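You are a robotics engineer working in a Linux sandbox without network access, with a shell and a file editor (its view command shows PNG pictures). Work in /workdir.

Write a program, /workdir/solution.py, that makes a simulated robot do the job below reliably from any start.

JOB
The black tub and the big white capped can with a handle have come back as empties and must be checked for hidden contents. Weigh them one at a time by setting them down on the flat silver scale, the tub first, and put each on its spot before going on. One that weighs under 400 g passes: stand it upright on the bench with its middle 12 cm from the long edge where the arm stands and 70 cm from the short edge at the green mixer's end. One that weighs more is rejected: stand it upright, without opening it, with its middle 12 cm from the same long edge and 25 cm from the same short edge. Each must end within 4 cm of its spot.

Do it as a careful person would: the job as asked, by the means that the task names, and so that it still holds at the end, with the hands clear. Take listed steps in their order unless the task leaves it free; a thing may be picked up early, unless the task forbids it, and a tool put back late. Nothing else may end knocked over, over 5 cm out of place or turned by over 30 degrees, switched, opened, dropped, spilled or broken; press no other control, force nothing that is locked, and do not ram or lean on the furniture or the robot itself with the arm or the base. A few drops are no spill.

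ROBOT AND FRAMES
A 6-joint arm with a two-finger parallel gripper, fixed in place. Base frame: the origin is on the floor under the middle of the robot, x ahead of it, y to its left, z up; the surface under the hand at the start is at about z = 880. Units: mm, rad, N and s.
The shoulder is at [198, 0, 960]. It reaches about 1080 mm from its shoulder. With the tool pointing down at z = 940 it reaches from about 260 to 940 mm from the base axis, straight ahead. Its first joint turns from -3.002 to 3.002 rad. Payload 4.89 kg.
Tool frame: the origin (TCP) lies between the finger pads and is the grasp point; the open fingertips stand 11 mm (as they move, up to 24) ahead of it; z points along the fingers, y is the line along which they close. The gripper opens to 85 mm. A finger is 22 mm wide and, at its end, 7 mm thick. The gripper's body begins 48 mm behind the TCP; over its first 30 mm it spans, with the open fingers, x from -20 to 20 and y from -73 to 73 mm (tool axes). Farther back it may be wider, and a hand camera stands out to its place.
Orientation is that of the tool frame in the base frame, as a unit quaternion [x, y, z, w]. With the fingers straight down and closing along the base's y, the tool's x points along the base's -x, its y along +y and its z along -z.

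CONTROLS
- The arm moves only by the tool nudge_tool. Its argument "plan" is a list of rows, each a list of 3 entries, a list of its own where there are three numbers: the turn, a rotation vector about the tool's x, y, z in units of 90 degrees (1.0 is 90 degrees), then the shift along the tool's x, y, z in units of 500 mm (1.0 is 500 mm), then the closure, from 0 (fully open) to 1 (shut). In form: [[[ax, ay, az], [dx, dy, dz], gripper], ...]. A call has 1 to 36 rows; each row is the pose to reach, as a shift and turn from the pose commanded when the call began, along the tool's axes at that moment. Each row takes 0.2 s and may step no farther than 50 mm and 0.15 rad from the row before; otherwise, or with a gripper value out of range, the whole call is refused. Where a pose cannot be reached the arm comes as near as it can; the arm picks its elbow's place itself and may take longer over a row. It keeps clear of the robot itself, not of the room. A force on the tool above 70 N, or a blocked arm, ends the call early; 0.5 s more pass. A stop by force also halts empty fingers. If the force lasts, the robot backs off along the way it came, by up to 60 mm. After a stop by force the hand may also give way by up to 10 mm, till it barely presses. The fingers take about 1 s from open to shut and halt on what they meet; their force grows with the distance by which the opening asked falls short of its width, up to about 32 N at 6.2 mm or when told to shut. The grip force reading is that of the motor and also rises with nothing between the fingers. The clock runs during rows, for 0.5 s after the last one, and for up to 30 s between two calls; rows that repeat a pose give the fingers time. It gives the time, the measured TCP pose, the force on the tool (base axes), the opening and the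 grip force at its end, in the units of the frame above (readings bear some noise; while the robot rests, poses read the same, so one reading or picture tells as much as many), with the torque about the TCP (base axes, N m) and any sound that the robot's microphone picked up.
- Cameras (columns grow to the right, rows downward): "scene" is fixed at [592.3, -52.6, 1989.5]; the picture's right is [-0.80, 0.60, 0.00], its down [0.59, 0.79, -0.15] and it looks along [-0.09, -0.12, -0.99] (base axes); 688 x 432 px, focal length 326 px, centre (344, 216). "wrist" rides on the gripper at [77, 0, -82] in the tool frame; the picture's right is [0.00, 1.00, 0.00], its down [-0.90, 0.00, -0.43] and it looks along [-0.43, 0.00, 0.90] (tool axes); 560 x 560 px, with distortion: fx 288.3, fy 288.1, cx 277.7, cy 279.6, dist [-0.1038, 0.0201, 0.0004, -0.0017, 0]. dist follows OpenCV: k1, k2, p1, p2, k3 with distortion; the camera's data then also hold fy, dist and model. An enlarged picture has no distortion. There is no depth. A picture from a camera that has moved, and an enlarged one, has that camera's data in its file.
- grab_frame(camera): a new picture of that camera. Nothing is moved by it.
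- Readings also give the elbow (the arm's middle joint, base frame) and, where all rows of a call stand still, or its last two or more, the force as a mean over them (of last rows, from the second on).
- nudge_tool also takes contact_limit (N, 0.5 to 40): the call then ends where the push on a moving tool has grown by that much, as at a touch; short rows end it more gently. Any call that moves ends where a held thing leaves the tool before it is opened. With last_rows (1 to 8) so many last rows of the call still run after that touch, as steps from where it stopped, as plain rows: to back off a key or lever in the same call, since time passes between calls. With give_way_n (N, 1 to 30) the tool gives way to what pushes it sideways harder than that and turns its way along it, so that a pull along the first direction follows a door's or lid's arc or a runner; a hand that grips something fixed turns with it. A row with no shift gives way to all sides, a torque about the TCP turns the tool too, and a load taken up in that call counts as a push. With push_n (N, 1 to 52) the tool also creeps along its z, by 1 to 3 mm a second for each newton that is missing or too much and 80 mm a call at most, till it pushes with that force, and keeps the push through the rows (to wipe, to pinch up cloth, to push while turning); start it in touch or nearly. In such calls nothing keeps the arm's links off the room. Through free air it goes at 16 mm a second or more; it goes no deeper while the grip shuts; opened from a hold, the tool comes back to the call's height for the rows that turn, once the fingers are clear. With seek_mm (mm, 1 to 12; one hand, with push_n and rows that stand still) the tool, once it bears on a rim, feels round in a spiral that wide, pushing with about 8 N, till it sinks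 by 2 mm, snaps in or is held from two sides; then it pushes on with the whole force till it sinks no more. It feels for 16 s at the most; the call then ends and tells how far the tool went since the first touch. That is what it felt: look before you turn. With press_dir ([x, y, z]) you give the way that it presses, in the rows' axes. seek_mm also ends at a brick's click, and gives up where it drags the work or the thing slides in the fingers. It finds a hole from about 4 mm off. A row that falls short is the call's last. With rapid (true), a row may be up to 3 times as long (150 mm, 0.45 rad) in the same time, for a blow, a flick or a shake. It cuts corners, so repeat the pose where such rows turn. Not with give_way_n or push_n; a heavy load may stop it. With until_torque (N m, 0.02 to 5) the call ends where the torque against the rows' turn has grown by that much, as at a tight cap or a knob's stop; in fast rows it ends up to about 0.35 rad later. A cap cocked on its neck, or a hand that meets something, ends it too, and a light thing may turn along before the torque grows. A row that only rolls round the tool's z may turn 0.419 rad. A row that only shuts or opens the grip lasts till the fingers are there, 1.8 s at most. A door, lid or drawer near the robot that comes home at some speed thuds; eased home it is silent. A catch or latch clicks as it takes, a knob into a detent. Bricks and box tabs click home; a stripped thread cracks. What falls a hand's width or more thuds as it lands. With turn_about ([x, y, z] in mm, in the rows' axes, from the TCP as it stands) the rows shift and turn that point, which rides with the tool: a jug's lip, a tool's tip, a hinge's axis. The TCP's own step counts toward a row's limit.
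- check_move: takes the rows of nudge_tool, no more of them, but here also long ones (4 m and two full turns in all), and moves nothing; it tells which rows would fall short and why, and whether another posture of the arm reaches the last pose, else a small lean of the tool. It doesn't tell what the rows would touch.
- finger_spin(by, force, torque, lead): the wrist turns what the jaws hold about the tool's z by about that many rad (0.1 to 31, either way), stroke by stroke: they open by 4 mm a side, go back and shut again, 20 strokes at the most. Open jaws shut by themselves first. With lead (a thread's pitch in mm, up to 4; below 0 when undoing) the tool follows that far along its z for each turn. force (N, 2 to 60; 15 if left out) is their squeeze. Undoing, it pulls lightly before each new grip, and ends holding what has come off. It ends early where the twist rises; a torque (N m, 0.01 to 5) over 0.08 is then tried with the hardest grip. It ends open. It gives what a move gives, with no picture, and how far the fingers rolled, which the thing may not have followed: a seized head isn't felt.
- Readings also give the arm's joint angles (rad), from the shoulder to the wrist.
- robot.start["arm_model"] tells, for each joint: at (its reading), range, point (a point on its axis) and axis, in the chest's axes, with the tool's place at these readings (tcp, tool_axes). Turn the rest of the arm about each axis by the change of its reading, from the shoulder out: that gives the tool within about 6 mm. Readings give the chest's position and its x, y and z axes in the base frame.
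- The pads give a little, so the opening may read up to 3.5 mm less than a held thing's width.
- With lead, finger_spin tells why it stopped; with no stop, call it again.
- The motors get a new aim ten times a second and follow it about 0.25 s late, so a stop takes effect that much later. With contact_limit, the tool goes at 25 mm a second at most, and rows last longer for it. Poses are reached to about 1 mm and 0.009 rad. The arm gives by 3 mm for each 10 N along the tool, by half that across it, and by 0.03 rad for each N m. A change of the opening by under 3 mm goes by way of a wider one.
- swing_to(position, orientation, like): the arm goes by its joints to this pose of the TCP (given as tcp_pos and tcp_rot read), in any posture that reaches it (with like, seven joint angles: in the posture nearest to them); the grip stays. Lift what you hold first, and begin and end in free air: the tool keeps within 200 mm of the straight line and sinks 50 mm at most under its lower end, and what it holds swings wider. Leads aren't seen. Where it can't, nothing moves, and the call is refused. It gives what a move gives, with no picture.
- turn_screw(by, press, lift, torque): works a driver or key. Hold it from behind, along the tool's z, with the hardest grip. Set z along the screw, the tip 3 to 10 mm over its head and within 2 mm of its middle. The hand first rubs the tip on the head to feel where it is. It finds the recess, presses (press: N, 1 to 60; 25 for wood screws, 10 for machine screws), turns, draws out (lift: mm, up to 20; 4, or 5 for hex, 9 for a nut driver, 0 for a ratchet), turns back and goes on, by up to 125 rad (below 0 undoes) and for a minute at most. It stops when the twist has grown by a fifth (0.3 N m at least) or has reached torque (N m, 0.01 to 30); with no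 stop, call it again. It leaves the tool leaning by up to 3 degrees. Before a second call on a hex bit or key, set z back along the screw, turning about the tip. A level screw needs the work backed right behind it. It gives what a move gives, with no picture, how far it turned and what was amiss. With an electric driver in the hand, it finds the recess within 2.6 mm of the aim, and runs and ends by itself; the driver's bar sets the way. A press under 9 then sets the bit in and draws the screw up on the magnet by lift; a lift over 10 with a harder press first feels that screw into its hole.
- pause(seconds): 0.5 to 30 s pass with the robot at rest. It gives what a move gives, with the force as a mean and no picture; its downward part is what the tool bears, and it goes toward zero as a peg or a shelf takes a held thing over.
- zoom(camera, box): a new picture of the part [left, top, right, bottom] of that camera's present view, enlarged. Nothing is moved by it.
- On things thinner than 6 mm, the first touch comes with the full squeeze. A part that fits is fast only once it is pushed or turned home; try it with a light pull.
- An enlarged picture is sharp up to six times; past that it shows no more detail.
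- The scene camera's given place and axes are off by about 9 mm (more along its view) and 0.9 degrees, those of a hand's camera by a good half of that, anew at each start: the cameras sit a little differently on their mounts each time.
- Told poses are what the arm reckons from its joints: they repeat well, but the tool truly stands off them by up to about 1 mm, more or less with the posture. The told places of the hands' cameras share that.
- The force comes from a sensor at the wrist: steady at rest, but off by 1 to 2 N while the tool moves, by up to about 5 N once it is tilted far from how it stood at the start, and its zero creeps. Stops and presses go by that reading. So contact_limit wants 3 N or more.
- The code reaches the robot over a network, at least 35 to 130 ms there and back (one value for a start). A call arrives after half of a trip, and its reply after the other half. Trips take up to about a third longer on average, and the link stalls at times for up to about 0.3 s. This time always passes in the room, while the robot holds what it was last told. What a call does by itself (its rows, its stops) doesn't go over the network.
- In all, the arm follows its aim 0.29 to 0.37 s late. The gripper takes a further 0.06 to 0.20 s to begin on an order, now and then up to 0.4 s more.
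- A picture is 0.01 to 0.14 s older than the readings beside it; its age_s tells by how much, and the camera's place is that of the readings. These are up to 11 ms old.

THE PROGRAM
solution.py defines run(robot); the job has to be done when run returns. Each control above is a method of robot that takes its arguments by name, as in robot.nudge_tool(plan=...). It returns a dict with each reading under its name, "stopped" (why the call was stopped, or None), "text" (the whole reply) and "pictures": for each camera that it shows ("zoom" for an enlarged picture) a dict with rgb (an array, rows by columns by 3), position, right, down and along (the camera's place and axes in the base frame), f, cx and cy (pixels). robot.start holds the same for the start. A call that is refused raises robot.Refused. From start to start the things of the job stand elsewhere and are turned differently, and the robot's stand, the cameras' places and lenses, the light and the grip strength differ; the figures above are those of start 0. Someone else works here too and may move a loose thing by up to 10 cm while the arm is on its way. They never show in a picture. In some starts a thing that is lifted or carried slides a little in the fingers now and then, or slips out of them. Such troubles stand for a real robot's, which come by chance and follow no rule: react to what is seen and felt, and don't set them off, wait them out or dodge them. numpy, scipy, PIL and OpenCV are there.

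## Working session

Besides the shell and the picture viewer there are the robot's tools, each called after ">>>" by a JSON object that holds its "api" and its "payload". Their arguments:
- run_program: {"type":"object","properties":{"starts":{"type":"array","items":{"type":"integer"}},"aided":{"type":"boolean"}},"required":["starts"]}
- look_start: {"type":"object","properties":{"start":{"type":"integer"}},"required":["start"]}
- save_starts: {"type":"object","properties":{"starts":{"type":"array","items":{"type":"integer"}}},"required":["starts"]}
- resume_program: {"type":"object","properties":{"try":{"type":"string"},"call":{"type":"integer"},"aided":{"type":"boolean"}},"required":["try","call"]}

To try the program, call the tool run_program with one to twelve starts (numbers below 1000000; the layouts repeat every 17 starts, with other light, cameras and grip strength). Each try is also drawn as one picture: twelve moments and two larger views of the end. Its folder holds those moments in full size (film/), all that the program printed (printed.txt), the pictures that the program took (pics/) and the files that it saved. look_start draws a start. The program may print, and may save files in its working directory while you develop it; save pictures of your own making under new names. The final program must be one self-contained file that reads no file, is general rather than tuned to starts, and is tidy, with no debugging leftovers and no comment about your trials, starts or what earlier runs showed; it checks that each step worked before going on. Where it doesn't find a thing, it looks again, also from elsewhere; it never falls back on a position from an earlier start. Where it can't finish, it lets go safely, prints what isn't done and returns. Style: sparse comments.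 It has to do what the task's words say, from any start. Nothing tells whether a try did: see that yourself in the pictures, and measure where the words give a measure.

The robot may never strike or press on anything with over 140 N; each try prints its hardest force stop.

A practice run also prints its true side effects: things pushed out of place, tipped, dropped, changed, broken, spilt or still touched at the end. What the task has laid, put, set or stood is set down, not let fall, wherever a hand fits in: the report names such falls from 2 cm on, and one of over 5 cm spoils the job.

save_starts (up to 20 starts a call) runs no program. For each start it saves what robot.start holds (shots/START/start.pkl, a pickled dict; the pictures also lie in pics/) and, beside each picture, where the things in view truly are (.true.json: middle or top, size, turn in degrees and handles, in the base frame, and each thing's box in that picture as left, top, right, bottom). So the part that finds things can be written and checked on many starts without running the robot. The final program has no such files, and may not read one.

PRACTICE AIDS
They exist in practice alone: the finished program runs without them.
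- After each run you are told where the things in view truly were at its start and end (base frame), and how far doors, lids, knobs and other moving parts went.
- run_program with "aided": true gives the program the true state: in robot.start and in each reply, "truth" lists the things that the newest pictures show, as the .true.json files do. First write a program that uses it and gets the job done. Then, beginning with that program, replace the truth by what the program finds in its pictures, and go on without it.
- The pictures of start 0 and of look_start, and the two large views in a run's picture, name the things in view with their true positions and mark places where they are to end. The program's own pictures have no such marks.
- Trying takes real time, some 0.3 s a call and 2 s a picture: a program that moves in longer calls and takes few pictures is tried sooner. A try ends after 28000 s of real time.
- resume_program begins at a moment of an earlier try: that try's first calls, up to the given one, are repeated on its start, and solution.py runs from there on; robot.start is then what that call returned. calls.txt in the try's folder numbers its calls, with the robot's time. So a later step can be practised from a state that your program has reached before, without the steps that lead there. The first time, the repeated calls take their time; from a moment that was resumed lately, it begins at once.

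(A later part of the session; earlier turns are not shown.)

>>> {"api": "run_program", "payload": {"starts": [204,205,206,207,208,209,210,211,212,213,214,215]}}

```text
start 204: the program ran to its end; ended at 391 s after 268 calls; force stops 0; side effects: none; picture: runs/021_start204/film.png
truly, at the start (base frame, mm): mortar tub middle [344.0, -260.0, 928.0], turned -94.0 degrees; kitchen scale pan top [721.0, -537.0, 898.0], turned -135.0 degrees; bench front strip top [336.0, -308.0, 880.0], turned -135.0 degrees; deionised water jug middle [747.0, 13.0, 1014.0], turned -87.0 degrees; lid middle [747.0, 13.0, 1140.0], turned -87.0 degrees
truly, at the end (base frame, mm): mortar tub middle [424.0, -207.0, 928.0], turned -91.0 degrees; kitchen scale pan top [721.0, -537.0, 898.0], turned -135.0 degrees; bench front strip top [336.0, -308.0, 880.0], turned -135.0 degrees; deionised water jug middle [741.0, 109.0, 1014.0], turned -76.0 degrees; lid middle [741.0, 109.0, 1140.0], turned -76.0 degrees; mixer switch middle [973.0, 31.0, 1157.0], turned to -60.0 degrees (shut -60.0, open 60.0); mixer head middle [1086.0, -81.0, 1180.0], slid to 0.0 (shut 0.0, open 170.0)
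truly, parts that move: kitchen scale tare button slides from 0 (shut) to 2 (open) mm: -0 at the start, -0 to -0 on the way, -0 at the end; mixer switch turns from -60 (shut) to 60 (open) degrees: -60 at the start, -60 to -60 on the way, -60 at the end; belt start button slides from 0 (shut) to 4 (open) mm: -0 at the start, -0 to -0 on the way, -0 at the end; belt direction switch turns from -35 (shut) to 35 (open) degrees: -35 at the start, -35 to -35 on the way, -35 at the end; plasticiser pump slides from 0 (shut) to 13 (open) mm: -0 at the start, -0 to -0 on the way, -0 at the end; emergency stop slides from 0 (shut) to 7 (open) mm: 0 at the start, 0 to 0 on the way, 0 at the end; mixer head slides from 0 (shut) to 170 (open) mm: 0 at the start, 0 to 0 on the way, 0 at the end; mixer paddle turns from 0 (shut) to 360 (open) degrees: -0 at the start, -0 to -0 on the way, -0 at the end
The tub weighs 140 g: passed.
The can weighs 1590 g: rejected.
Both are weighed and stand on their spots.

start 205: the program ran to its end; ended at 477 s after 340 calls; force stops 0; side effects: none; picture: runs/021_start205/film.png
truly, at the start (base frame, mm): mortar tub middle [135.0, -477.0, 928.0], turned -152.0 degrees; kitchen scale pan top [569.0, -496.0, 898.0], turned -135.0 degrees; bench front strip top [265.0, -308.0, 880.0], turned -135.0 degrees; deionised water jug middle [625.0, 2.0, 1014.0], turned 19.0 degrees; lid middle [625.0, 2.0, 1140.0], turned 19.0 degrees; measuring jug middle [715.0, -175.0, 952.0], turned 45.0 degrees; dosing cup middle [652.0, -338.0, 923.0], turned -135.0 degrees; kitchen scale tare button middle [449.0, -467.0, 899.0], slid to -0.0 (shut 0.0, open 2.0); kitchen scale middle [557.0, -483.0, 889.0], turned -135.0 degrees
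truly, at the end (base frame, mm): mortar tub middle [353.0, -204.0, 928.0], turned -158.0 degrees; kitchen scale pan top [569.0, -496.0, 898.0], turned -135.0 degrees; bench front strip top [265.0, -308.0, 880.0], turned -135.0 degrees; deionised water jug middle [676.0, 110.0, 1014.0], turned 80.0 degrees; lid middle [676.0, 110.0, 1140.0], turned 80.0 degrees; mixer switch middle [902.0, 31.0, 1157.0], turned to -60.0 degrees (shut -60.0, open 60.0); mixer head middle [1015.0, -81.0, 1180.0], slid to 0.0 (shut 0.0, open 170.0); measuring jug middle [715.0, -175.0, 952.0], turned 45.0 degrees
truly, parts that move: kitchen scale tare button slides from 0 (shut) to 2 (open) mm: -0 at the start, -0 to -0 on the way, -0 at the end; plasticiser pump slides from 0 (shut) to 13 (open) mm: -0 at the start, -0 to -0 on the way, -0 at the end; mixer switch turns from -60 (shut) to 60 (open) degrees: -60 at the start, -60 to -60 on the way, -60 at the end; mixer head slides from 0 (shut) to 170 (open) mm: 0 at the start, 0 to 0 on the way, 0 at the end; mixer paddle turns from 0 (shut) to 360 (open) degrees: -0 at the start, -0 to -0 on the way, -0 at the end; belt start button slides from 0 (shut) to 4 (open) mm: -0 at the start, -0 to -0 on the way, -0 at the end; belt stop button slides from 0 (shut) to 4 (open) mm: -0 at the start, -0 to -0 on the way, -0 at the end; belt direction switch turns from -35 (shut) to 35 (open) degrees: -35 at the start, -35 to -35 on the way, -35 at the end
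The tub weighs 140 g: passed.
The can weighs 1590 g: rejected.
Both are weighed and stand on their spots.

start 206: the program ran to its end; ended at 385 s after 280 calls; force stops 0; side effects: none; picture: runs/021_start206/film.png
truly, at the start (base frame, mm): mortar tub middle [124.0, -545.0, 928.0], turned 33.0 degrees; kitchen scale pan top [533.0, -490.0, 898.0], turned -135.0 degrees; bench front strip top [230.0, -343.0, 880.0], turned -135.0 degrees; deionised water jug middle [573.0, -39.0, 1014.0], turned 27.0 degrees; lid middle [573.0, -39.0, 1140.0], turned 27.0 degrees; mixer switch middle [867.0, -4.0, 1157.0], turned to -60.0 degrees (shut -60.0, open 60.0)
truly, at the end (base frame, mm): mortar tub middle [319.0, -246.0, 928.0], turned 32.0 degrees; kitchen scale pan top [533.0, -490.0, 898.0], turned -135.0 degrees; bench front strip top [230.0, -343.0, 880.0], turned -135.0 degrees; deionised water jug middle [630.0, 72.0, 1014.0], turned 72.0 degrees; lid middle [630.0, 72.0, 1140.0], turned 72.0 degrees; mixer switch middle [867.0, -4.0, 1157.0], turned to -60.0 degrees (shut -60.0, open 60.0); measuring jug middle [679.0, -170.0, 952.0], turned 45.0 degrees; mixer head middle [980.0, -117.0, 1180.0], slid to 0.0 (shut 0.0, open 170.0)
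truly, parts that move: mixer switch turns from -60 (shut) to 60 (open) degrees: -60 at the start, -60 to -60 on the way, -60 at the end; kitchen scale tare button slides from 0 (shut) to 2 (open) mm: -0 at the start, -0 to -0 on the way, -0 at the end; plasticiser pump slides from 0 (shut) to 13 (open) mm: -0 at the start, -0 to -0 on the way, -0 at the end; mixer head slides from 0 (shut) to 170 (open) mm: 0 at the start, 0 to 0 on the way, 0 at the end; mixer paddle turns from 0 (shut) to 360 (open) degrees: -0 at the start, -0 to -0 on the way, -0 at the end; belt start button slides from 0 (shut) to 4 (open) mm: -0 at the start, -0 to -0 on the way, -0 at the end; belt direction switch turns from -35 (shut) to 35 (open) degrees: -35 at the start, -35 to -35 on the way, -35 at the end; belt stop button slides from 0 (shut) to 4 (open) mm: -0 at the start, -0 to -0 on the way, -0 at the end
The tub weighs 140 g: passed.
The can weighs 1590 g: rejected.
Both are weighed and stand on their spots.

start 207: the program ran to its end; ended at 420 s after 283 calls; force stops 0; side effects: none; picture: runs/021_start207/film.png
truly, at the start (base frame, mm): mortar tub middle [200.0, -484.0, 928.0], turned 131.0 degrees; kitchen scale pan top [598.0, -537.0, 898.0], turned -135.0 degrees; bench front strip top [301.0, -343.0, 880.0], turned -135.0 degrees; deionised water jug middle [593.0, -170.0, 1014.0], turned -133.0 degrees; lid middle [593.0, -170.0, 1140.0], turned -133.0 degrees
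truly, at the end (base frame, mm): mortar tub middle [386.0, -243.0, 928.0], turned 141.0 degrees; kitchen scale pan top [598.0, -537.0, 898.0], turned -135.0 degrees; bench front strip top [301.0, -343.0, 880.0], turned -135.0 degrees; deionised water jug middle [707.0, 71.0, 1014.0], turned -105.0 degrees; lid middle [707.0, 71.0, 1140.0], turned -105.0 degrees; mixer switch middle [938.0, -4.0, 1157.0], turned to -60.0 degrees (shut -60.0, open 60.0); mixer head middle [1050.0, -117.0, 1180.0], slid to 0.0 (shut 0.0, open 170.0); measuring jug middle [744.0, -217.0, 952.0], turned 45.0 degrees
truly, parts that move: kitchen scale tare button slides from 0 (shut) to 2 (open) mm: -0 at the start, -0 to -0 on the way, -0 at the end; mixer switch turns from -60 (shut) to 60 (open) degrees: -60 at the start, -60 to -60 on the way, -60 at the end; mixer head slides from 0 (shut) to 170 (open) mm: 0 at the start, 0 to 0 on the way, 0 at the end; belt start button slides from 0 (shut) to 4 (open) mm: -0 at the start, -0 to -0 on the way, -0 at the end; belt direction switch turns from -35 (shut) to 35 (open) degrees: -35 at the start, -35 to -35 on the way, -35 at the end; belt stop button slides from 0 (shut) to 4 (open) mm: -0 at the start, -0 to -0 on the way, -0 at the end; belt speed switch turns from -35 (shut) to 35 (open) degrees: -35 at the start, -35 to -35 on the way, -35 at the end; emergency stop slides from 0 (shut) to 7 (open) mm: 0 at the start, 0 to 0 on the way, 0 at the end
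The tub weighs 140 g: passed.
The can weighs 1590 g: rejected.
Both are weighed and stand on their spots.

start 208: the program ran to its end; ended at 433 s after 282 calls; force stops 0; side effects: none; picture: runs/021_start208/film.png
truly, at the start (base frame, mm): mortar tub middle [358.0, -348.0, 928.0], turned 119.0 degrees; kitchen scale pan top [680.0, -496.0, 898.0], turned -135.0 degrees; bench front strip top [301.0, -272.0, 880.0], turned -135.0 degrees; deionised water jug middle [539.0, 13.0, 1014.0], turned -158.0 degrees; lid middle [539.0, 13.0, 1140.0], turned -158.0 degrees
truly, at the end (base frame, mm): mortar tub middle [383.0, -173.0, 928.0], turned 175.0 degrees; kitchen scale pan top [680.0, -496.0, 898.0], turned -135.0 degrees; bench front strip top [301.0, -272.0, 880.0], turned -135.0 degrees; deionised water jug middle [706.0, 144.0, 1014.0], turned -84.0 degrees; lid middle [706.0, 144.0, 1140.0], turned -84.0 degrees; mixer switch middle [938.0, 67.0, 1157.0], turned to -60.0 degrees (shut -60.0, open 60.0); mixer head middle [1050.0, -46.0, 1180.0], slid to 0.0 (shut 0.0, open 170.0)
truly, parts that move: kitchen scale tare button slides from 0 (shut) to 2 (open) mm: -0 at the start, -0 to -0 on the way, -0 at the end; mixer switch turns from -60 (shut) to 60 (open) degrees: -60 at the start, -60 to -60 on the way, -60 at the end; mixer head slides from 0 (shut) to 170 (open) mm: 0 at the start, 0 to 0 on the way, 0 at the end; plasticiser pump slides from 0 (shut) to 13 (open) mm: -0 at the start, -0 to -0 on the way, -0 at the end; belt start button slides from 0 (shut) to 4 (open) mm: -0 at the start, -0 to -0 on the way, -0 at the end; belt direction switch turns from -35 (shut) to 35 (open) degrees: -35 at the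 start, -35 to -35 on the way, -35 at the end; emergency stop slides from 0 (shut) to 7 (open) mm: 0 at the start, 0 to 0 on the way, 0 at the end; feed power switch turns from 0 (shut) to 90 (open) degrees: 90 at the start, 90 to 90 on the way, 90 at the end
The tub weighs 140 g: passed.
The can weighs 1590 g: rejected.
Both are weighed and stand on their spots.

start 209: the program ran to its end; ended at 396 s after 298 calls; force stops 0; side effects: none; picture: runs/021_start209/film.png
truly, at the start (base frame, mm): mortar tub middle [167.0, -409.0, 928.0], turned -178.0 degrees; kitchen scale pan top [610.0, -568.0, 898.0], turned -135.0 degrees; bench front strip top [230.0, -343.0, 880.0], turned -135.0 degrees; deionised water jug middle [624.0, 26.0, 1014.0], turned 29.0 degrees; lid middle [624.0, 26.0, 1140.0], turned 29.0 degrees; measuring jug middle [756.0, -248.0, 952.0], turned 45.0 degrees; dosing cup middle [693.0, -410.0, 923.0], turned -135.0 degrees; kitchen scale tare button middle [491.0, -539.0, 899.0], slid to -0.0 (shut 0.0, open 2.0); kitchen scale middle [598.0, -555.0, 889.0], turned -135.0 degrees; plasticiser pump middle [862.0, -451.0, 1085.0], slid to -0.0 (shut 0.0, open 13.0)
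truly, at the end (base frame, mm): mortar tub middle [322.0, -249.0, 928.0], turned -174.0 degrees; kitchen scale pan top [610.0, -568.0, 898.0], turned -135.0 degrees; bench front strip top [230.0, -343.0, 880.0], turned -135.0 degrees; deionised water jug middle [637.0, 70.0, 1014.0], turned 33.0 degrees; lid middle [637.0, 70.0, 1140.0], turned 33.0 degrees; mixer switch middle [867.0, -4.0, 1157.0], turned to -60.0 degrees (shut -60.0, open 60.0); mixer head middle [980.0, -117.0, 1180.0], slid to 0.0 (shut 0.0, open 170.0)
truly, parts that move: kitchen scale tare button slides from 0 (shut) to 2 (open) mm: -0 at the start, -0 to -0 on the way, -0 at the end; plasticiser pump slides from 0 (shut) to 13 (open) mm: -0 at the start, -0 to -0 on the way, -0 at the end; mixer switch turns from -60 (shut) to 60 (open) degrees: -60 at the start, -60 to -60 on the way, -60 at the end; mixer head slides from 0 (shut) to 170 (open) mm: 0 at the start, 0 to 0 on the way, 0 at the end; mixer paddle turns from 0 (shut) to 360 (open) degrees: -0 at the start, -0 to -0 on the way, -0 at the end; belt start button slides from 0 (shut) to 4 (open) mm: -0 at the start, -0 to -0 on the way, -0 at the end; belt direction switch turns from -35 (shut) to 35 (open) degrees: -35 at the start, -35 to -35 on the way, -35 at the end; belt stop button slides from 0 (shut) to 4 (open) mm: -0 at the start, -0 to -0 on the way, -0 at the end
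The tub weighs 140 g: passed.
The can weighs 1590 g: rejected.
Both are weighed and stand on their spots.

start 210: the program ran to its end; ended at 378 s after 260 calls; force stops 0; side effects: none; picture: runs/021_start210/film.png
truly, at the start (base frame, mm): mortar tub middle [346.0, -408.0, 928.0], turned 154.0 degrees; kitchen scale pan top [629.0, -515.0, 898.0], turned -135.0 degrees; bench front strip top [336.0, -378.0, 880.0], turned -135.0 degrees; deionised water jug middle [622.0, -42.0, 1014.0], turned 3.0 degrees; lid middle [622.0, -42.0, 1140.0], turned 3.0 degrees; kitchen scale tare button middle [509.0, -487.0, 899.0], slid to -0.0 (shut 0.0, open 2.0); dosing cup middle [711.0, -358.0, 923.0], turned -135.0 degrees
truly, at the end (base frame, mm): mortar tub middle [428.0, -282.0, 928.0], turned 161.0 degrees; kitchen scale pan top [629.0, -515.0, 898.0], turned -135.0 degrees; bench front strip top [336.0, -378.0, 880.0], turned -135.0 degrees; deionised water jug middle [741.0, 40.0, 1014.0], turned 34.0 degrees; lid middle [741.0, 40.0, 1140.0], turned 34.0 degrees; mixer switch middle [973.0, -40.0, 1157.0], turned to -60.0 degrees (shut -60.0, open 60.0); measuring jug middle [775.0, -195.0, 952.0], turned 45.0 degrees; mixer head middle [1086.0, -152.0, 1180.0], slid to 0.0 (shut 0.0, open 170.0)
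truly, parts that move: kitchen scale tare button slides from 0 (shut) to 2 (open) mm: -0 at the start, -0 to -0 on the way, -0 at the end; mixer switch turns from -60 (shut) to 60 (open) degrees: -60 at the start, -60 to -60 on the way, -60 at the end; belt start button slides from 0 (shut) to 4 (open) mm: -0 at the start, -0 to -0 on the way, -0 at the end; plasticiser pump slides from 0 (shut) to 13 (open) mm: -0 at the start, -0 to -0 on the way, -0 at the end; mixer paddle turns from 0 (shut) to 360 (open) degrees: -0 at the start, -0 to -0 on the way, -0 at the end; mixer head slides from 0 (shut) to 170 (open) mm: 0 at the start, 0 to 0 on the way, 0 at the end
The tub weighs 140 g: passed.
The can weighs 1590 g: rejected.
Both are weighed and stand on their spots.

start 211: the program ran to its end; ended at 417 s after 288 calls; force stops 0; side effects: none; picture: runs/021_start211/film.png
truly, at the start (base frame, mm): mortar tub middle [242.0, -519.0, 928.0], turned 162.0 degrees; kitchen scale pan top [573.0, -460.0, 898.0], turned -135.0 degrees; bench front strip top [301.0, -343.0, 880.0], turned -135.0 degrees; deionised water jug middle [537.0, 5.0, 1014.0], turned -134.0 degrees; lid middle [537.0, 5.0, 1140.0], turned -134.0 degrees; measuring jug middle [719.0, -139.0, 952.0], turned 45.0 degrees; dosing cup middle [656.0, -302.0, 923.0], turned -135.0 degrees; kitchen scale tare button middle [453.0, -431.0, 899.0], slid to -0.0 (shut 0.0, open 2.0); kitchen scale middle [560.0, -447.0, 889.0], turned -135.0 degrees
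truly, at the end (base frame, mm): mortar tub middle [387.0, -249.0, 928.0], turned 161.0 degrees; kitchen scale pan top [573.0, -460.0, 898.0], turned -135.0 degrees; bench front strip top [301.0, -343.0, 880.0], turned -135.0 degrees; deionised water jug middle [705.0, 70.0, 1014.0], turned -126.0 degrees; lid middle [705.0, 70.0, 1140.0], turned -126.0 degrees; mixer switch middle [938.0, -4.0, 1157.0], turned to -60.0 degrees (shut -60.0, open 60.0); measuring jug middle [719.0, -139.0, 952.0], turned 45.0 degrees; mixer head middle [1050.0, -117.0, 1180.0], slid to 0.0 (shut 0.0, open 170.0)
truly, parts that move: kitchen scale tare button slides from 0 (shut) to 2 (open) mm: -0 at the start, -0 to -0 on the way, -0 at the end; mixer switch turns from -60 (shut) to 60 (open) degrees: -60 at the start, -60 to -60 on the way, -60 at the end; mixer head slides from 0 (shut) to 170 (open) mm: 0 at the start, 0 to 0 on the way, 0 at the end; belt start button slides from 0 (shut) to 4 (open) mm: -0 at the start, -0 to -0 on the way, -0 at the end; belt direction switch turns from -35 (shut) to 35 (open) degrees: -35 at the start, -35 to -35 on the way, -35 at the end; belt stop button slides from 0 (shut) to 4 (open) mm: -0 at the start, -0 to -0 on the way, -0 at the end; emergency stop slides from 0 (shut) to 7 (open) mm: 0 at the start, 0 to 0 on the way, 0 at the end; belt speed switch turns from -35 (shut) to 35 (open) degrees: -35 at the start, -35 to -35 on the way, -35 at the end
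The tub weighs 140 g: passed.
The can weighs 1590 g: rejected.
Both are weighed and stand on their spots.

start 212: the program ran to its end; ended at 403 s after 266 calls; force stops 0; side effects: none; picture: runs/021_start212/film.png
truly, at the start (base frame, mm): mortar tub middle [189.0, -440.0, 928.0], turned 131.0 degrees; kitchen scale pan top [598.0, -538.0, 898.0], turned -135.0 degrees; bench front strip top [301.0, -343.0, 880.0], turned -135.0 degrees; deionised water jug middle [612.0, 18.0, 1014.0], turned 96.0 degrees; lid middle [612.0, 18.0, 1140.0], turned 96.0 degrees
truly, at the end (base frame, mm): mortar tub middle [392.0, -246.0, 928.0], turned 135.0 degrees; kitchen scale pan top [598.0, -538.0, 898.0], turned -135.0 degrees; bench front strip top [301.0, -343.0, 880.0], turned -135.0 degrees; deionised water jug middle [709.0, 70.0, 1014.0], turned -8.0 degrees; lid middle [709.0, 70.0, 1140.0], turned -8.0 degrees; mixer switch middle [938.0, -4.0, 1157.0], turned to -60.0 degrees (shut -60.0, open 60.0); mixer head middle [1050.0, -117.0, 1180.0], slid to 0.0 (shut 0.0, open 170.0); measuring jug middle [744.0, -218.0, 952.0], turned 45.0 degrees
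truly, parts that move: kitchen scale tare button slides from 0 (shut) to 2 (open) mm: -0 at the start, -0 to -0 on the way, -0 at the end; mixer switch turns from -60 (shut) to 60 (open) degrees: -60 at the start, -60 to -60 on the way, -60 at the end; mixer head slides from 0 (shut) to 170 (open) mm: 0 at the start, 0 to 0 on the way, 0 at the end; belt start button slides from 0 (shut) to 4 (open) mm: -0 at the start, -0 to -0 on the way, -0 at the end; belt direction switch turns from -35 (shut) to 35 (open) degrees: -35 at the start, -35 to -35 on the way, -35 at the end; belt stop button slides from 0 (shut) to 4 (open) mm: -0 at the start, -0 to -0 on the way, -0 at the end; belt speed switch turns from -35 (shut) to 35 (open) degrees: -35 at the start, -35 to -35 on the way, -35 at the end; emergency stop slides from 0 (shut) to 7 (open) mm: 0 at the start, 0 to 0 on the way, 0 at the end
The tub weighs 140 g: passed.
The can weighs 1590 g: rejected.
Both are weighed and stand on their spots.

start 213: the program ran to its end; ended at 421 s after 288 calls; force stops 0; side effects: none; picture: runs/021_start213/film.png
truly, at the start (base frame, mm): mortar tub middle [147.0, -488.0, 928.0], turned -36.0 degrees; kitchen scale pan top [634.0, -521.0, 898.0], turned -135.0 degrees; bench front strip top [265.0, -308.0, 880.0], turned -135.0 degrees; deionised water jug middle [495.0, -4.0, 1014.0], turned 142.0 degrees; kitchen scale tare button middle [515.0, -493.0, 899.0], slid to -0.0 (shut 0.0, open 2.0); belt start button middle [175.0, -679.0, 943.0], slid to -0.0 (shut 0.0, open 4.0); belt direction switch middle [220.0, -723.0, 944.0], turned to -35.0 degrees (shut -35.0, open 35.0); emergency stop middle [276.0, -779.0, 961.0], slid to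 0.0 (shut 0.0, open 7.0)
truly, at the end (base frame, mm): mortar tub middle [355.0, -215.0, 928.0], turned -43.0 degrees; kitchen scale pan top [634.0, -521.0, 898.0], turned -135.0 degrees; bench front strip top [265.0, -308.0, 880.0], turned -135.0 degrees; deionised water jug middle [668.0, 109.0, 1014.0], turned 98.0 degrees; lid middle [668.0, 109.0, 1140.0], turned 98.0 degrees; mixer switch middle [902.0, 31.0, 1157.0], turned to -60.0 degrees (shut -60.0, open 60.0); mixer head middle [1015.0, -81.0, 1180.0], slid to 0.0 (shut 0.0, open 170.0)
truly, parts that move: kitchen scale tare button slides from 0 (shut) to 2 (open) mm: -0 at the start, -0 to -0 on the way, -0 at the end; belt start button slides from 0 (shut) to 4 (open) mm: -0 at the start, -0 to -0 on the way, -0 at the end; belt direction switch turns from -35 (shut) to 35 (open) degrees: -35 at the start, -35 to -35 on the way, -35 at the end; emergency stop slides from 0 (shut) to 7 (open) mm: 0 at the start, 0 to 0 on the way, 0 at the end; plasticiser pump slides from 0 (shut) to 13 (open) mm: -0 at the start, -0 to -0 on the way, -0 at the end; mixer switch turns from -60 (shut) to 60 (open) degrees: -60 at the start, -60 to -60 on the way, -60 at the end; mixer head slides from 0 (shut) to 170 (open) mm: 0 at the start, 0 to 0 on the way, 0 at the end; mixer paddle turns from 0 (shut) to 360 (open) degrees: -0 at the start, -0 to -0 on the way, -0 at the end
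The tub weighs 140 g: passed.
The can weighs 1590 g: rejected.
Both are weighed and stand on their spots.

start 214: the program ran to its end; ended at 371 s after 268 calls; force stops 0; side effects: none; picture: runs/021_start214/film.png
truly, at the start (base frame, mm): mortar tub middle [118.0, -470.0, 928.0], turned -38.0 degrees; kitchen scale pan top [592.0, -479.0, 898.0], turned -135.0 degrees; bench front strip top [301.0, -343.0, 880.0], turned -135.0 degrees; deionised water jug middle [663.0, -13.0, 1014.0], turned 63.0 degrees; kitchen scale tare button middle [472.0, -450.0, 899.0], slid to -0.0 (shut 0.0, open 2.0)
truly, at the end (base frame, mm): mortar tub middle [388.0, -244.0, 928.0], turned -47.0 degrees; kitchen scale pan top [592.0, -479.0, 898.0], turned -135.0 degrees; bench front strip top [301.0, -343.0, 880.0], turned -135.0 degrees; deionised water jug middle [705.0, 73.0, 1014.0], turned 121.0 degrees; lid middle [705.0, 73.0, 1140.0], turned 121.0 degrees; mixer switch middle [938.0, -4.0, 1157.0], turned to -60.0 degrees (shut -60.0, open 60.0); measuring jug middle [738.0, -159.0, 952.0], turned 45.0 degrees; mixer head middle [1050.0, -117.0, 1180.0], slid to 0.0 (shut 0.0, open 170.0)
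truly, parts that move: kitchen scale tare button slides from 0 (shut) to 2 (open) mm: -0 at the start, -0 to -0 on the way, -0 at the end; mixer switch turns from -60 (shut) to 60 (open) degrees: -60 at the start, -60 to -60 on the way, -60 at the end; mixer head slides from 0 (shut) to 170 (open) mm: 0 at the start, 0 to 0 on the way, 0 at the end; belt start button slides from 0 (shut) to 4 (open) mm: -0 at the start, -0 to -0 on the way, -0 at the end; belt stop button slides from 0 (shut) to 4 (open) mm: -0 at the start, -0 to -0 on the way, -0 at the end; belt direction switch turns from -35 (shut) to 35 (open) degrees: -35 at the start, -35 to -35 on the way, -35 at the end; belt speed switch turns from -35 (shut) to 35 (open) degrees: -35 at the start, -35 to -35 on the way, -35 at the end; emergency stop slides from 0 (shut) to 7 (open) mm: 0 at the start, 0 to 0 on the way, 0 at the end
The tub weighs 140 g: passed.
The can weighs 1590 g: rejected.
Both are weighed and stand on their spots.

start 215: the program ran to its end; ended at 378 s after 269 calls; force stops 0; side effects: none; picture: runs/021_start215/film.png
truly, at the start (base frame, mm): mortar tub middle [87.0, -558.0, 928.0], turned 146.0 degrees; kitchen scale pan top [560.0, -575.0, 898.0], turned -135.0 degrees; bench front strip top [265.0, -378.0, 880.0], turned -135.0 degrees; deionised water jug middle [610.0, -62.0, 1014.0], turned -109.0 degrees; lid middle [610.0, -62.0, 1140.0], turned -109.0 degrees; measuring jug middle [707.0, -255.0, 952.0], turned 45.0 degrees; mixer switch middle [902.0, -39.0, 1157.0], turned to -60.0 degrees (shut -60.0, open 60.0); dosing cup middle [643.0, -418.0, 923.0], turned -135.0 degrees
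truly, at the end (base frame, mm): mortar tub middle [355.0, -283.0, 928.0], turned 145.0 degrees; kitchen scale pan top [560.0, -575.0, 898.0], turned -135.0 degrees; bench front strip top [265.0, -378.0, 880.0], turned -135.0 degrees; deionised water jug middle [670.0, 33.0, 1014.0], turned -108.0 degrees; lid middle [670.0, 33.0, 1140.0], turned -108.0 degrees; mixer switch middle [902.0, -39.0, 1157.0], turned to -60.0 degrees (shut -60.0, open 60.0); mixer head middle [1015.0, -152.0, 1180.0], slid to 0.0 (shut 0.0, open 170.0); measuring jug middle [707.0, -255.0, 952.0], turned 45.0 degrees
truly, parts that move: mixer switch turns from -60 (shut) to 60 (open) degrees: -60 at the start, -60 to -60 on the way, -60 at the end; kitchen scale tare button slides from 0 (shut) to 2 (open) mm: -0 at the start, -0 to -0 on the way, -0 at the end; plasticiser pump slides from 0 (shut) to 13 (open) mm: -0 at the start, -0 to -0 on the way, -0 at the end; mixer head slides from 0 (shut) to 170 (open) mm: 0 at the start, 0 to 0 on the way, 0 at the end; mixer paddle turns from 0 (shut) to 360 (open) degrees: -0 at the start, -0 to -0 on the way, -0 at the end; belt start button slides from 0 (shut) to 4 (open) mm: -0 at the start, -0 to -0 on the way, -0 at the end; belt stop button slides from 0 (shut) to 4 (open) mm: -0 at the start, -0 to -0 on the way, -0 at the end; belt direction switch turns from -35 (shut) to 35 (open) degrees: -35 at the start, -35 to -35 on the way, -35 at the end
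The tub weighs 140 g: passed.
The can weighs 1590 g: rejected.
Both are weighed and stand on their spots.
```

```bash
cd /workdir && cat dev/err.py; python3 dev/err.py "336 -308 424 -207 741 109" "265 -308 353 -204 676 110" "230 -343 319 -246 630 72" "301 -343 386 -243 707 71" "301 -272 383 -173 706 144" "230 -343 322 -249 637 70" "336 -378 428 -282 741 40" "301 -343 387 -249 705 70" "301 -343 392 -246 709 70" "265 -308 355 -215 668 109" "301 -343 388 -244 705 73" "265 -378 355 -283 670 33"; ls runs/021_start205; 
```

```text
import sys,numpy as np
# usage: err.py "strip_x strip_y tub_x tub_y can_x can_y" ...
u=np.array([1,1])/2**.5; v=np.array([1,-1])/2**.5
for a in sys.argv[1:]:
    n=np.array(a.split(),float); s=n[:2]
    print('tub %.0f can %.0f'%(np.linalg.norm(n[2:4]-(s+130*u-10*v)),np.linalg.norm(n[4:6]-(s+580*u-10*v))),end=' | ')
tub 4 can 2 | tub 6 can 8 | tub 5 can 4 | tub 1 can 4 | tub 3 can 2 | tub 9 can 6 | tub 8 can 2 | tub 5 can 4 | tub 6 can 6 | tub 8 can 0 | tub 2 can 2 | tub 7 can 6 | calls.txt
film
film.png
pics
printed.txt
solution.py
```

View /workdir/runs/021_start205/film.png

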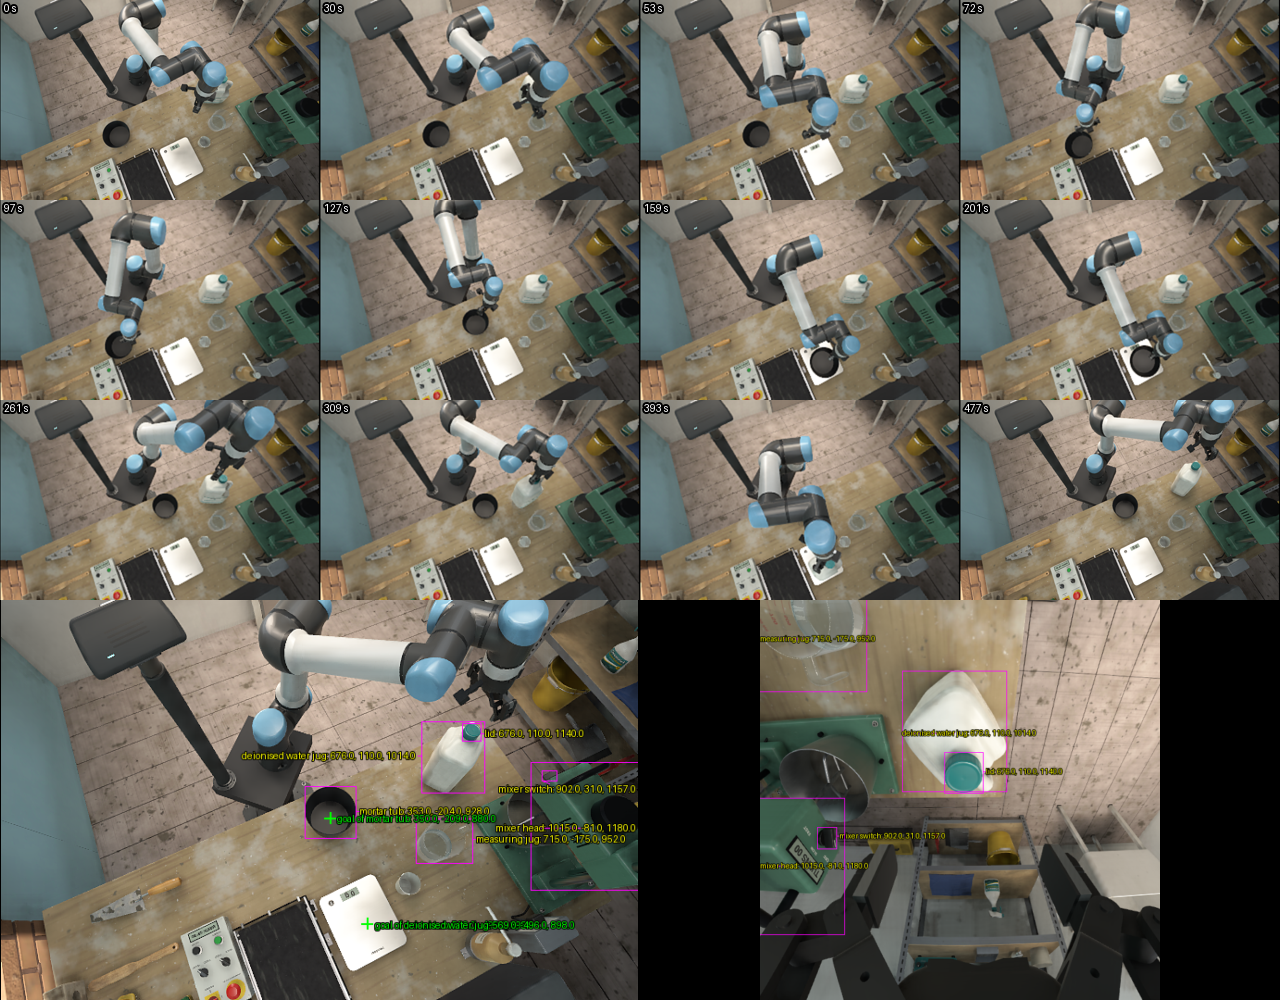

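```bash
cd /workdir && head -c 1500 runs/021_start205/calls.txt; echo; sed -n 60,130p runs/021_start205/calls.txt | cut -c1-220
```

```text
1 1.2 s check_move
2 4.3 s nudge_tool
3 4.4 s grab_frame
4 4.5 s check_move
5 7.2 s nudge_tool
6 7.3 s grab_frame
7 7.4 s check_move
8 10.9 s nudge_tool
9 11.0 s grab_frame
10 11.1 s check_move
11 14.7 s nudge_tool
12 14.7 s grab_frame
13 14.9 s check_move
14 18.4 s nudge_tool
15 18.5 s grab_frame
16 18.6 s check_move
17 23.5 s nudge_tool
18 23.6 s grab_frame
19 23.7 s check_move
20 26.2 s nudge_tool
21 26.3 s grab_frame
22 26.4 s check_move
23 30.0 s nudge_tool
24 30.0 s grab_frame
25 30.1 s check_move
26 35.1 s nudge_tool
27 40.0 s nudge_tool
28 40.1 s grab_frame
29 48.2 s check_move
30 53.1 s nudge_tool
31 53.2 s grab_frame
32 53.3 s zoom
33 53.4 s grab_frame
34 53.5 s zoom
35 53.6 s check_move
36 57.7 s nudge_tool
37 57.8 s grab_frame
38 57.9 s check_move
39 58.0 s check_move
40 58.1 s check_move
41 58.2 s check_move
42 58.3 s check_move
43 62.2 s nudge_tool
44 62.3 s grab_frame
45 62.7 s check_move
46 62.8 s check_move
47 62.9 s check_move
48 66.0 s nudge_tool
49 66.1 s grab_frame
50 69.8 s nudge_tool
51 69.8 s grab_frame
52 70.8 s nudge_tool
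53 71.9 s nudge_tool
54 74.0 s nudge_tool
55 74.1 s check_move
56 79.7 s nudge_tool
57 79.7 s grab_frame
58 79.8 s check_move
59 79.9 s check_move
60 80.0 s check_move
61 80.1 s check_move
62 80.2 s check_move
63 84.1 s nudge_tool
64 84.2 s grab_frame
65 84.7 s check_move
66 84.7 s check_move
67 84.8 s check_move
68 87.8 s nudge_tool
69 87.8 s grab_frame
70 91.5 s nudge_tool
71 91.6 s grab_frame
72 94.2 s nudge_tool
73 95.3 s pause

60 80.0 s check_move
61 80.1 s check_move
62 80.2 s check_move
63 84.1 s nudge_tool
64 84.2 s grab_frame
65 84.7 s check_move
66 84.7 s check_move
67 84.8 s check_move
68 87.8 s nudge_tool
69 87.8 s grab_frame
70 91.5 s nudge_tool
71 91.6 s grab_frame
72 94.2 s nudge_tool
73 95.3 s pause
74 97.4 s nudge_tool
75 98.6 s nudge_tool
76 101.3 s nudge_tool
77 101.4 s grab_frame
78 102.5 s pause
79 105.0 s nudge_tool
80 105.1 s grab_frame
81 107.4 s nudge_tool
82 107.5 s grab_frame
83 110.0 s nudge_tool
84 112.2 s nudge_tool
85 113.3 s nudge_tool
86 115.4 s nudge_tool
87 115.5 s check_move
88 119.5 s nudge_tool
89 119.5 s grab_frame
90 119.6 s check_move
91 123.6 s nudge_tool
92 123.6 s grab_frame
93 124.0 s check_move
94 124.1 s check_move
95 124.2 s check_move
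96 127.3 s nudge_tool
97 127.4 s grab_frame
98 131.1 s nudge_tool
99 131.2 s grab_frame
100 133.8 s nudge_tool
101 134.9 s pause
102 137.0 s nudge_tool
103 138.2 s nudge_tool
104 140.9 s nudge_tool
105 141.0 s grab_frame
106 142.1 s pause
107 144.4 s nudge_tool
108 144.5 s grab_frame
109 146.6 s nudge_tool
110 146.7 s grab_frame
111 148.7 s nudge_tool
112 148.7 s grab_frame
113 150.7 s nudge_tool
114 150.8 s grab_frame
115 158.0 s nudge_tool
116 159.1 s pause
117 161.0 s nudge_tool
118 162.2 s nudge_tool
119 164.3 s nudge_tool
120 164.4 s check_move
121 169.1 s nudge_tool
122 169.2 s grab_frame
123 169.3 s check_move
124 173.2 s nudge_tool
125 173.3 s grab_frame
126 173.5 s check_move
127 176.0 s nudge_tool
128 176.1 s grab_frame
129 176.2 s zoom
130 176.3 s grab_frame
```

>>> {"api": "look_start", "payload": {"start": 205}}

```text
t: 0.0
tcp_pos: [518.0, -214.8, 1228.2]
tcp_rot: [-0.001, 1.0, 0.0, 0.0]
ft_force: [0.0, 0.0, 0.0]
wrist_torque: [0.0, 0.0, 0.0]
finger_gap: 85.3
finger_force: 0.0
joint angles: [-0.707, 0.012, 0.0, 1.339, 1.351, 1.571, -0.709]
elbow: [68.0, 1.9, 1385.2]
chest position: [0.0, -0.2, 960.0]
chest axes: [[1.0, 0.0002, 0.0], [-0.0002, 1.0, 0.0], [0.0, 0.0, 1.0]]
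pictures: runs/022_start205/pics/000_scene.png, runs/022_start205/pics/000_wrist.png
```

View /workdir/runs/022_start205/pics/000_scene.png

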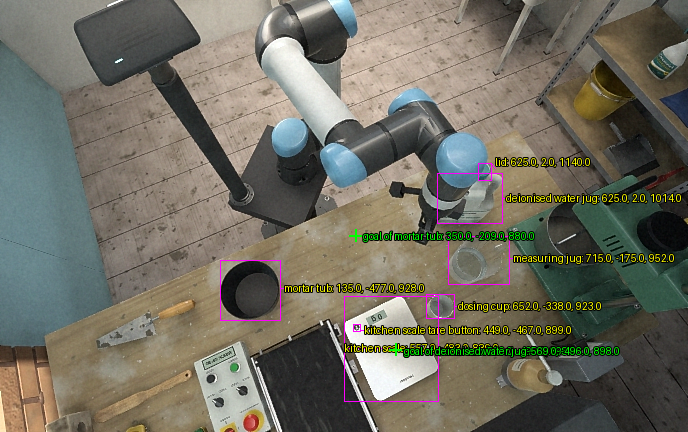

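```bash
cd /workdir && cat > dev/grips.py <<'EOF'
import sys,glob,re
# pause followed by two nudges and a lift nudge + grab = a grip
for d in sorted(glob.glob('runs/%s_start*'%sys.argv[1])):
    L=[l.split() for l in open(d+'/calls.txt') if l.strip()]
    s=''.join({'check_move':'c','nudge_tool':'n','grab_frame':'g','pause':'p','zoom':'z'}[l[3]] for l in L)
    grips=[m.start() for m in re.finditer(r'ngngnpnnn',s)]
    aborted=[m.start() for m in re.finditer(r'cngn?g?nnnc',s)]
    print(d, 'grips',len(grips),[L[i][1] for i in grips],'aborted',[L[i][1] for i in aborted], 'zooms',s.count('z'))
EOF
python3 dev/grips.py 021
```

```text
runs/021_start204 grips 6 ['65.4', '90.0', '130.3', '154.4', '234.4', '309.1'] aborted [] zooms 8
runs/021_start205 grips 8 ['87.8', '127.3', '148.7', '186.7', '208.5', '290.6', '366.8', '396.1'] aborted ['62.9'] zooms 8
runs/021_start206 grips 6 ['64.8', '91.0', '146.5', '166.9', '243.2', '312.6'] aborted ['123.5'] zooms 8
runs/021_start207 grips 7 ['68.4', '96.0', '136.4', '158.8', '238.3', '308.8', '338.8'] aborted [] zooms 8
runs/021_start208 grips 6 ['91.8', '114.5', '158.4', '183.5', '267.8', '345.0'] aborted ['65.7'] zooms 8
runs/021_start209 grips 6 ['82.7', '108.4', '146.5', '169.9', '248.1', '319.6'] aborted ['59.1'] zooms 8
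runs/021_start210 grips 6 ['63.8', '85.2', '124.0', '145.3', '225.8', '297.1'] aborted [] zooms 8
runs/021_start211 grips 7 ['66.6', '91.8', '131.0', '151.7', '231.6', '302.3', '336.7'] aborted [] zooms 8
runs/021_start212 grips 6 ['69.6', '96.1', '136.6', '159.4', '241.1', '314.0'] aborted [] zooms 8
runs/021_start213 grips 6 ['67.0', '97.0', '159.6', '183.8', '263.2', '337.2'] aborted ['133.5'] zooms 8
runs/021_start214 grips 6 ['63.5', '90.0', '126.7', '146.8', '224.1', '291.7'] aborted [] zooms 8
runs/021_start215 grips 6 ['64.8', '92.2', '130.6', '152.1', '229.8', '299.5'] aborted [] zooms 8
```

```bash
cd /workdir && cat > dev/grips.py <<'EOF'
import sys,glob,re
for d in sorted(glob.glob('runs/%s_start*'%sys.argv[1])):
    L=[l.split() for l in open(d+'/calls.txt') if l.strip()]
    s=''.join({'check_move':'c','nudge_tool':'n','grab_frame':'g','pause':'p','zoom':'z'}[l[3]] for l in L)
    ev=[(m.start(),'G') for m in re.finditer(r'pnnn+g',s)]+[(m.start(),'Z') for m in re.finditer(r'gzgz',s)]
    ev+=[(m.start(),'abort') for m in re.finditer(r'cn+gn?g?nnnc',s)]
    print(d[5:], ' '.join('%s@%.0f'%(k,float(L[i][1])) for i,k in sorted(ev)))
EOF
python3 dev/grips.py 021
```

```text
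021_start204 Z@54 G@73 Z@119 G@138 Z@222 G@242 Z@298 G@317
021_start205 Z@53 abort@63 G@95 G@135 Z@176 G@194 Z@276 G@298 Z@356 G@404
021_start206 Z@53 G@72 Z@116 abort@124 G@154 Z@230 G@250 Z@303 G@320
021_start207 Z@55 G@76 Z@123 G@144 Z@226 G@246 Z@298 G@347
021_start208 Z@57 abort@66 G@100 Z@144 G@166 Z@253 G@276 Z@333 G@353
021_start209 Z@50 abort@59 G@90 Z@135 G@154 Z@234 G@255 Z@311 G@327
021_start210 Z@52 G@71 Z@112 G@132 Z@211 G@233 Z@287 G@305
021_start211 Z@54 G@74 Z@119 G@139 Z@218 G@239 Z@292 G@310 G@344
021_start212 Z@57 G@77 Z@124 G@144 Z@228 G@249 Z@303 G@322
021_start213 Z@54 G@75 Z@125 abort@134 G@167 Z@252 G@271 Z@326 G@345
021_start214 Z@51 G@71 Z@116 G@134 Z@211 G@232 Z@281 G@299
021_start215 Z@53 G@72 Z@119 G@138 Z@217 G@237 Z@290 G@307
```

```bash
cd /workdir && f(){ awk -v a=$2 -v b=$3 '$2>=a && $2<=b{printf "%s:%s:%s ", $1,$2,substr($4,1,2)}' runs/021_start$1/calls.txt; echo; echo; }; f 205 350 420; f 207 295 360; f 211 290 380; ls runs/021_start211/pics | tail -70 | tr '\n' ' '
```

```text
250:353.6:nu 251:353.7:gr 252:353.9:ch 253:356.4:nu 254:356.5:gr 255:356.6:zo 256:356.7:gr 257:356.8:zo 258:356.9:ch 259:359.4:nu 260:359.5:gr 261:359.6:ch 262:363.5:nu 263:363.6:gr 264:364.1:ch 265:364.1:ch 266:364.2:ch 267:366.8:nu 268:366.8:gr 269:370.5:nu 270:370.6:gr 271:373.3:nu 272:374.3:pa 273:376.7:nu 274:377.9:nu 275:380.9:nu 276:383.0:nu 277:384.2:nu 278:386.3:nu 279:386.4:ch 280:388.7:nu 281:388.8:gr 282:388.9:ch 283:392.8:nu 284:392.9:gr 285:393.4:ch 286:393.5:ch 287:393.6:ch 288:396.1:nu 289:396.2:gr 290:399.8:nu 291:399.9:gr 292:402.6:nu 293:403.7:pa 294:406.1:nu 295:407.2:nu 296:409.9:nu 297:410.0:gr 298:411.1:pa 299:414.6:nu 300:414.7:gr 301:417.2:nu 302:417.3:gr 303:419.8:nu 304:419.9:gr 

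197:295.0:ch 198:297.8:nu 199:297.9:gr 200:298.0:zo 201:298.1:gr 202:298.2:zo 203:298.4:ch 204:301.2:nu 205:301.3:gr 206:301.4:ch 207:305.4:nu 208:305.5:gr 209:306.0:ch 210:306.1:ch 211:306.2:ch 212:308.8:nu 213:308.9:gr 214:312.6:nu 215:312.7:gr 216:315.4:nu 217:316.6:pa 218:319.0:nu 219:320.2:nu 220:323.2:nu 221:325.1:nu 222:326.3:nu 223:328.5:nu 224:328.6:ch 225:331.2:nu 226:331.3:gr 227:331.4:ch 228:335.4:nu 229:335.5:gr 230:336.0:ch 231:336.1:ch 232:336.2:ch 233:338.8:nu 234:338.9:gr 235:342.6:nu 236:342.8:gr 237:345.7:nu 238:346.8:pa 239:349.2:nu 240:350.4:nu 241:353.4:nu 242:353.5:gr 243:354.6:pa 244:357.4:nu 245:357.5:gr 

200:292.2:nu 201:292.4:gr 202:292.5:zo 203:292.6:gr 204:292.8:zo 205:292.9:ch 206:295.3:nu 207:295.4:gr 208:295.6:ch 209:299.5:nu 210:299.6:gr 211:300.2:ch 212:300.3:ch 213:300.4:ch 214:302.3:nu 215:302.4:gr 216:306.0:nu 217:306.1:gr 218:308.8:nu 219:309.9:pa 220:312.2:nu 221:313.4:nu 222:316.1:nu 223:316.2:gr 224:317.3:pa 225:320.1:nu 226:322.2:nu 227:323.4:nu 228:325.5:nu 229:325.6:ch 230:329.5:nu 231:329.6:gr 232:329.8:ch 233:333.7:nu 234:333.8:gr 235:334.4:ch 236:334.5:ch 237:334.6:ch 238:336.7:nu 239:336.9:gr 240:340.6:nu 241:340.7:gr 242:343.4:nu 243:344.5:pa 244:346.6:nu 245:347.7:nu 246:350.4:nu 247:350.5:gr 248:351.7:pa 249:355.2:nu 250:355.3:gr 251:357.9:nu 252:358.0:gr 253:360.5:nu 254:360.6:gr 255:363.8:nu 256:363.9:gr 257:366.4:nu 258:366.6:gr 259:369.2:nu 260:369.4:gr 261:377.0:nu 262:378.1:pa 

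193_wrist.json 193_wrist.png 199_wrist.json 199_wrist.png 203_wrist.json 203_wrist.png 205_wrist.json 205_wrist.png 207_wrist.json 207_wrist.png 209_wrist.json 209_wrist.png 211_wrist.json 211_wrist.png 225_wrist.json 225_wrist.png 228_wrist.json 228_wrist.png 231_wrist.json 231_wrist.png 232_zoom.json 232_zoom.png 233_wrist.json 233_wrist.png 234_zoom.json 234_zoom.png 237_wrist.json 237_wrist.png 240_wrist.json 240_wrist.png 246_wrist.json 246_wrist.png 248_wrist.json 248_wrist.png 255_wrist.json 255_wrist.png 263_wrist.json 263_wrist.png 267_wrist.json 267_wrist.png 272_wrist.json 272_wrist.png 274_wrist.json 274_wrist.png 280_wrist.json 280_wrist.png 284_wrist.json 284_wrist.png 286_wrist.json 286_wrist.png 288_wrist.json 288_wrist.png 290_wrist.json 290_wrist.png 292_wrist.json 292_wrist.png 294_wrist.json 294_wrist.png 307_wrist.json 307_wrist.png 310_wrist.json 310_wrist.png 314_wrist.json 314_wrist.png 317_wrist.json 317_wrist.png 320_wrist.json 320_wrist.png 323_wrist.json 323_wrist.png 
```

View /workdir/runs/021_start211/film.png

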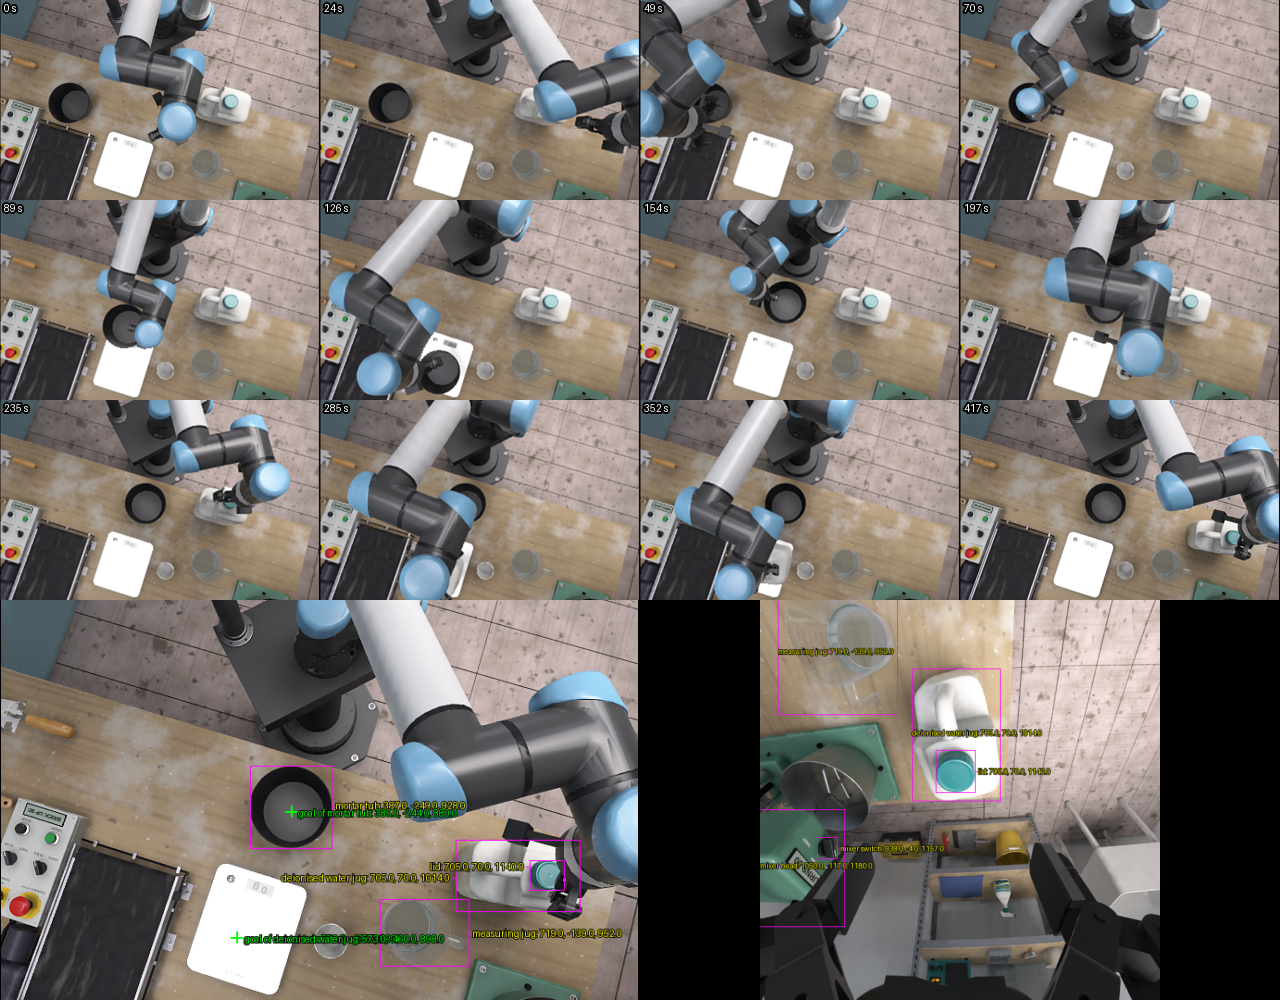

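```bash
cd /workdir && cat dev/mont.py; for s in 205 207 211; do ls runs/021_start$s/pics/*.png | sed 's/.*\///; s/_wrist.png//; s/_zoom.png/z/' | tail -32 | tr '\n' ' '; echo; done; cat runs/021_start211/printed.txt; cat runs/021_start211/pics/272_wrist.json
```

```text
import cv2,glob,sys,numpy as np,os
def mont(fs,out,cols=4,size=420):
    ims=[]
    for f in fs:
        im=cv2.imread(f) if isinstance(f,str) else f
        s=size/max(im.shape[:2]); im=cv2.resize(im,None,fx=s,fy=s,interpolation=cv2.INTER_AREA)
        c=np.zeros((size,size,3),np.uint8); c[:im.shape[0],:im.shape[1]]=im[:size,:size]
        if isinstance(f,str): cv2.putText(c,os.path.basename(f)[:-4],(3,15),0,.5,(0,0,255),1)
        ims.append(c)
    while len(ims)%cols: ims.append(ims[0]*0)
    cv2.imwrite(out,np.vstack([np.hstack(ims[i:i+cols]) for i in range(0,len(ims),cols)]))
if __name__=='__main__':
    fs=sorted(f for f in glob.glob(sys.argv[1]+'/pics/*.png'))
    a=int(sys.argv[2]) if len(sys.argv)>2 else 0; b=int(sys.argv[3]) if len(sys.argv)>3 else a+16
    print(len(fs)); mont(fs[a:b],'pics/m.png')
264 266 268 270 283 287 290 291z 292 293z 296 299 304 306 318 321 327 329 335 339 341 343 345 347 349 351 364 367 371 374 377 380 
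206 208 210 212 224 227 230 231z 232 233z 236 239 245 247 259 262 267 270 276 279 282 284 286 288 290 292 303 306 310 313 316 319 
205 207 209 211 225 228 231 232z 233 234z 237 240 246 248 255 263 267 272 274 280 284 286 288 290 292 294 307 310 314 317 320 323 
The tub weighs 140 g: passed.
The can weighs 1590 g: rejected.
Both are weighed and stand on their spots.
{"position": [481.3, -367.3, 1343.2], "right": [0.5008, 0.8655, 0.0039], "down": [0.7792, -0.4528, 0.4334], "along": [0.377, -0.214, -0.9012], "f": 288.3, "cx": 277.7, "cy": 279.6, "fy": 288.1, "dist": [-0.1038, 0.0201, 0.0004, -0.0017, 0], "model": "radial", "age_s": 0.033}
```

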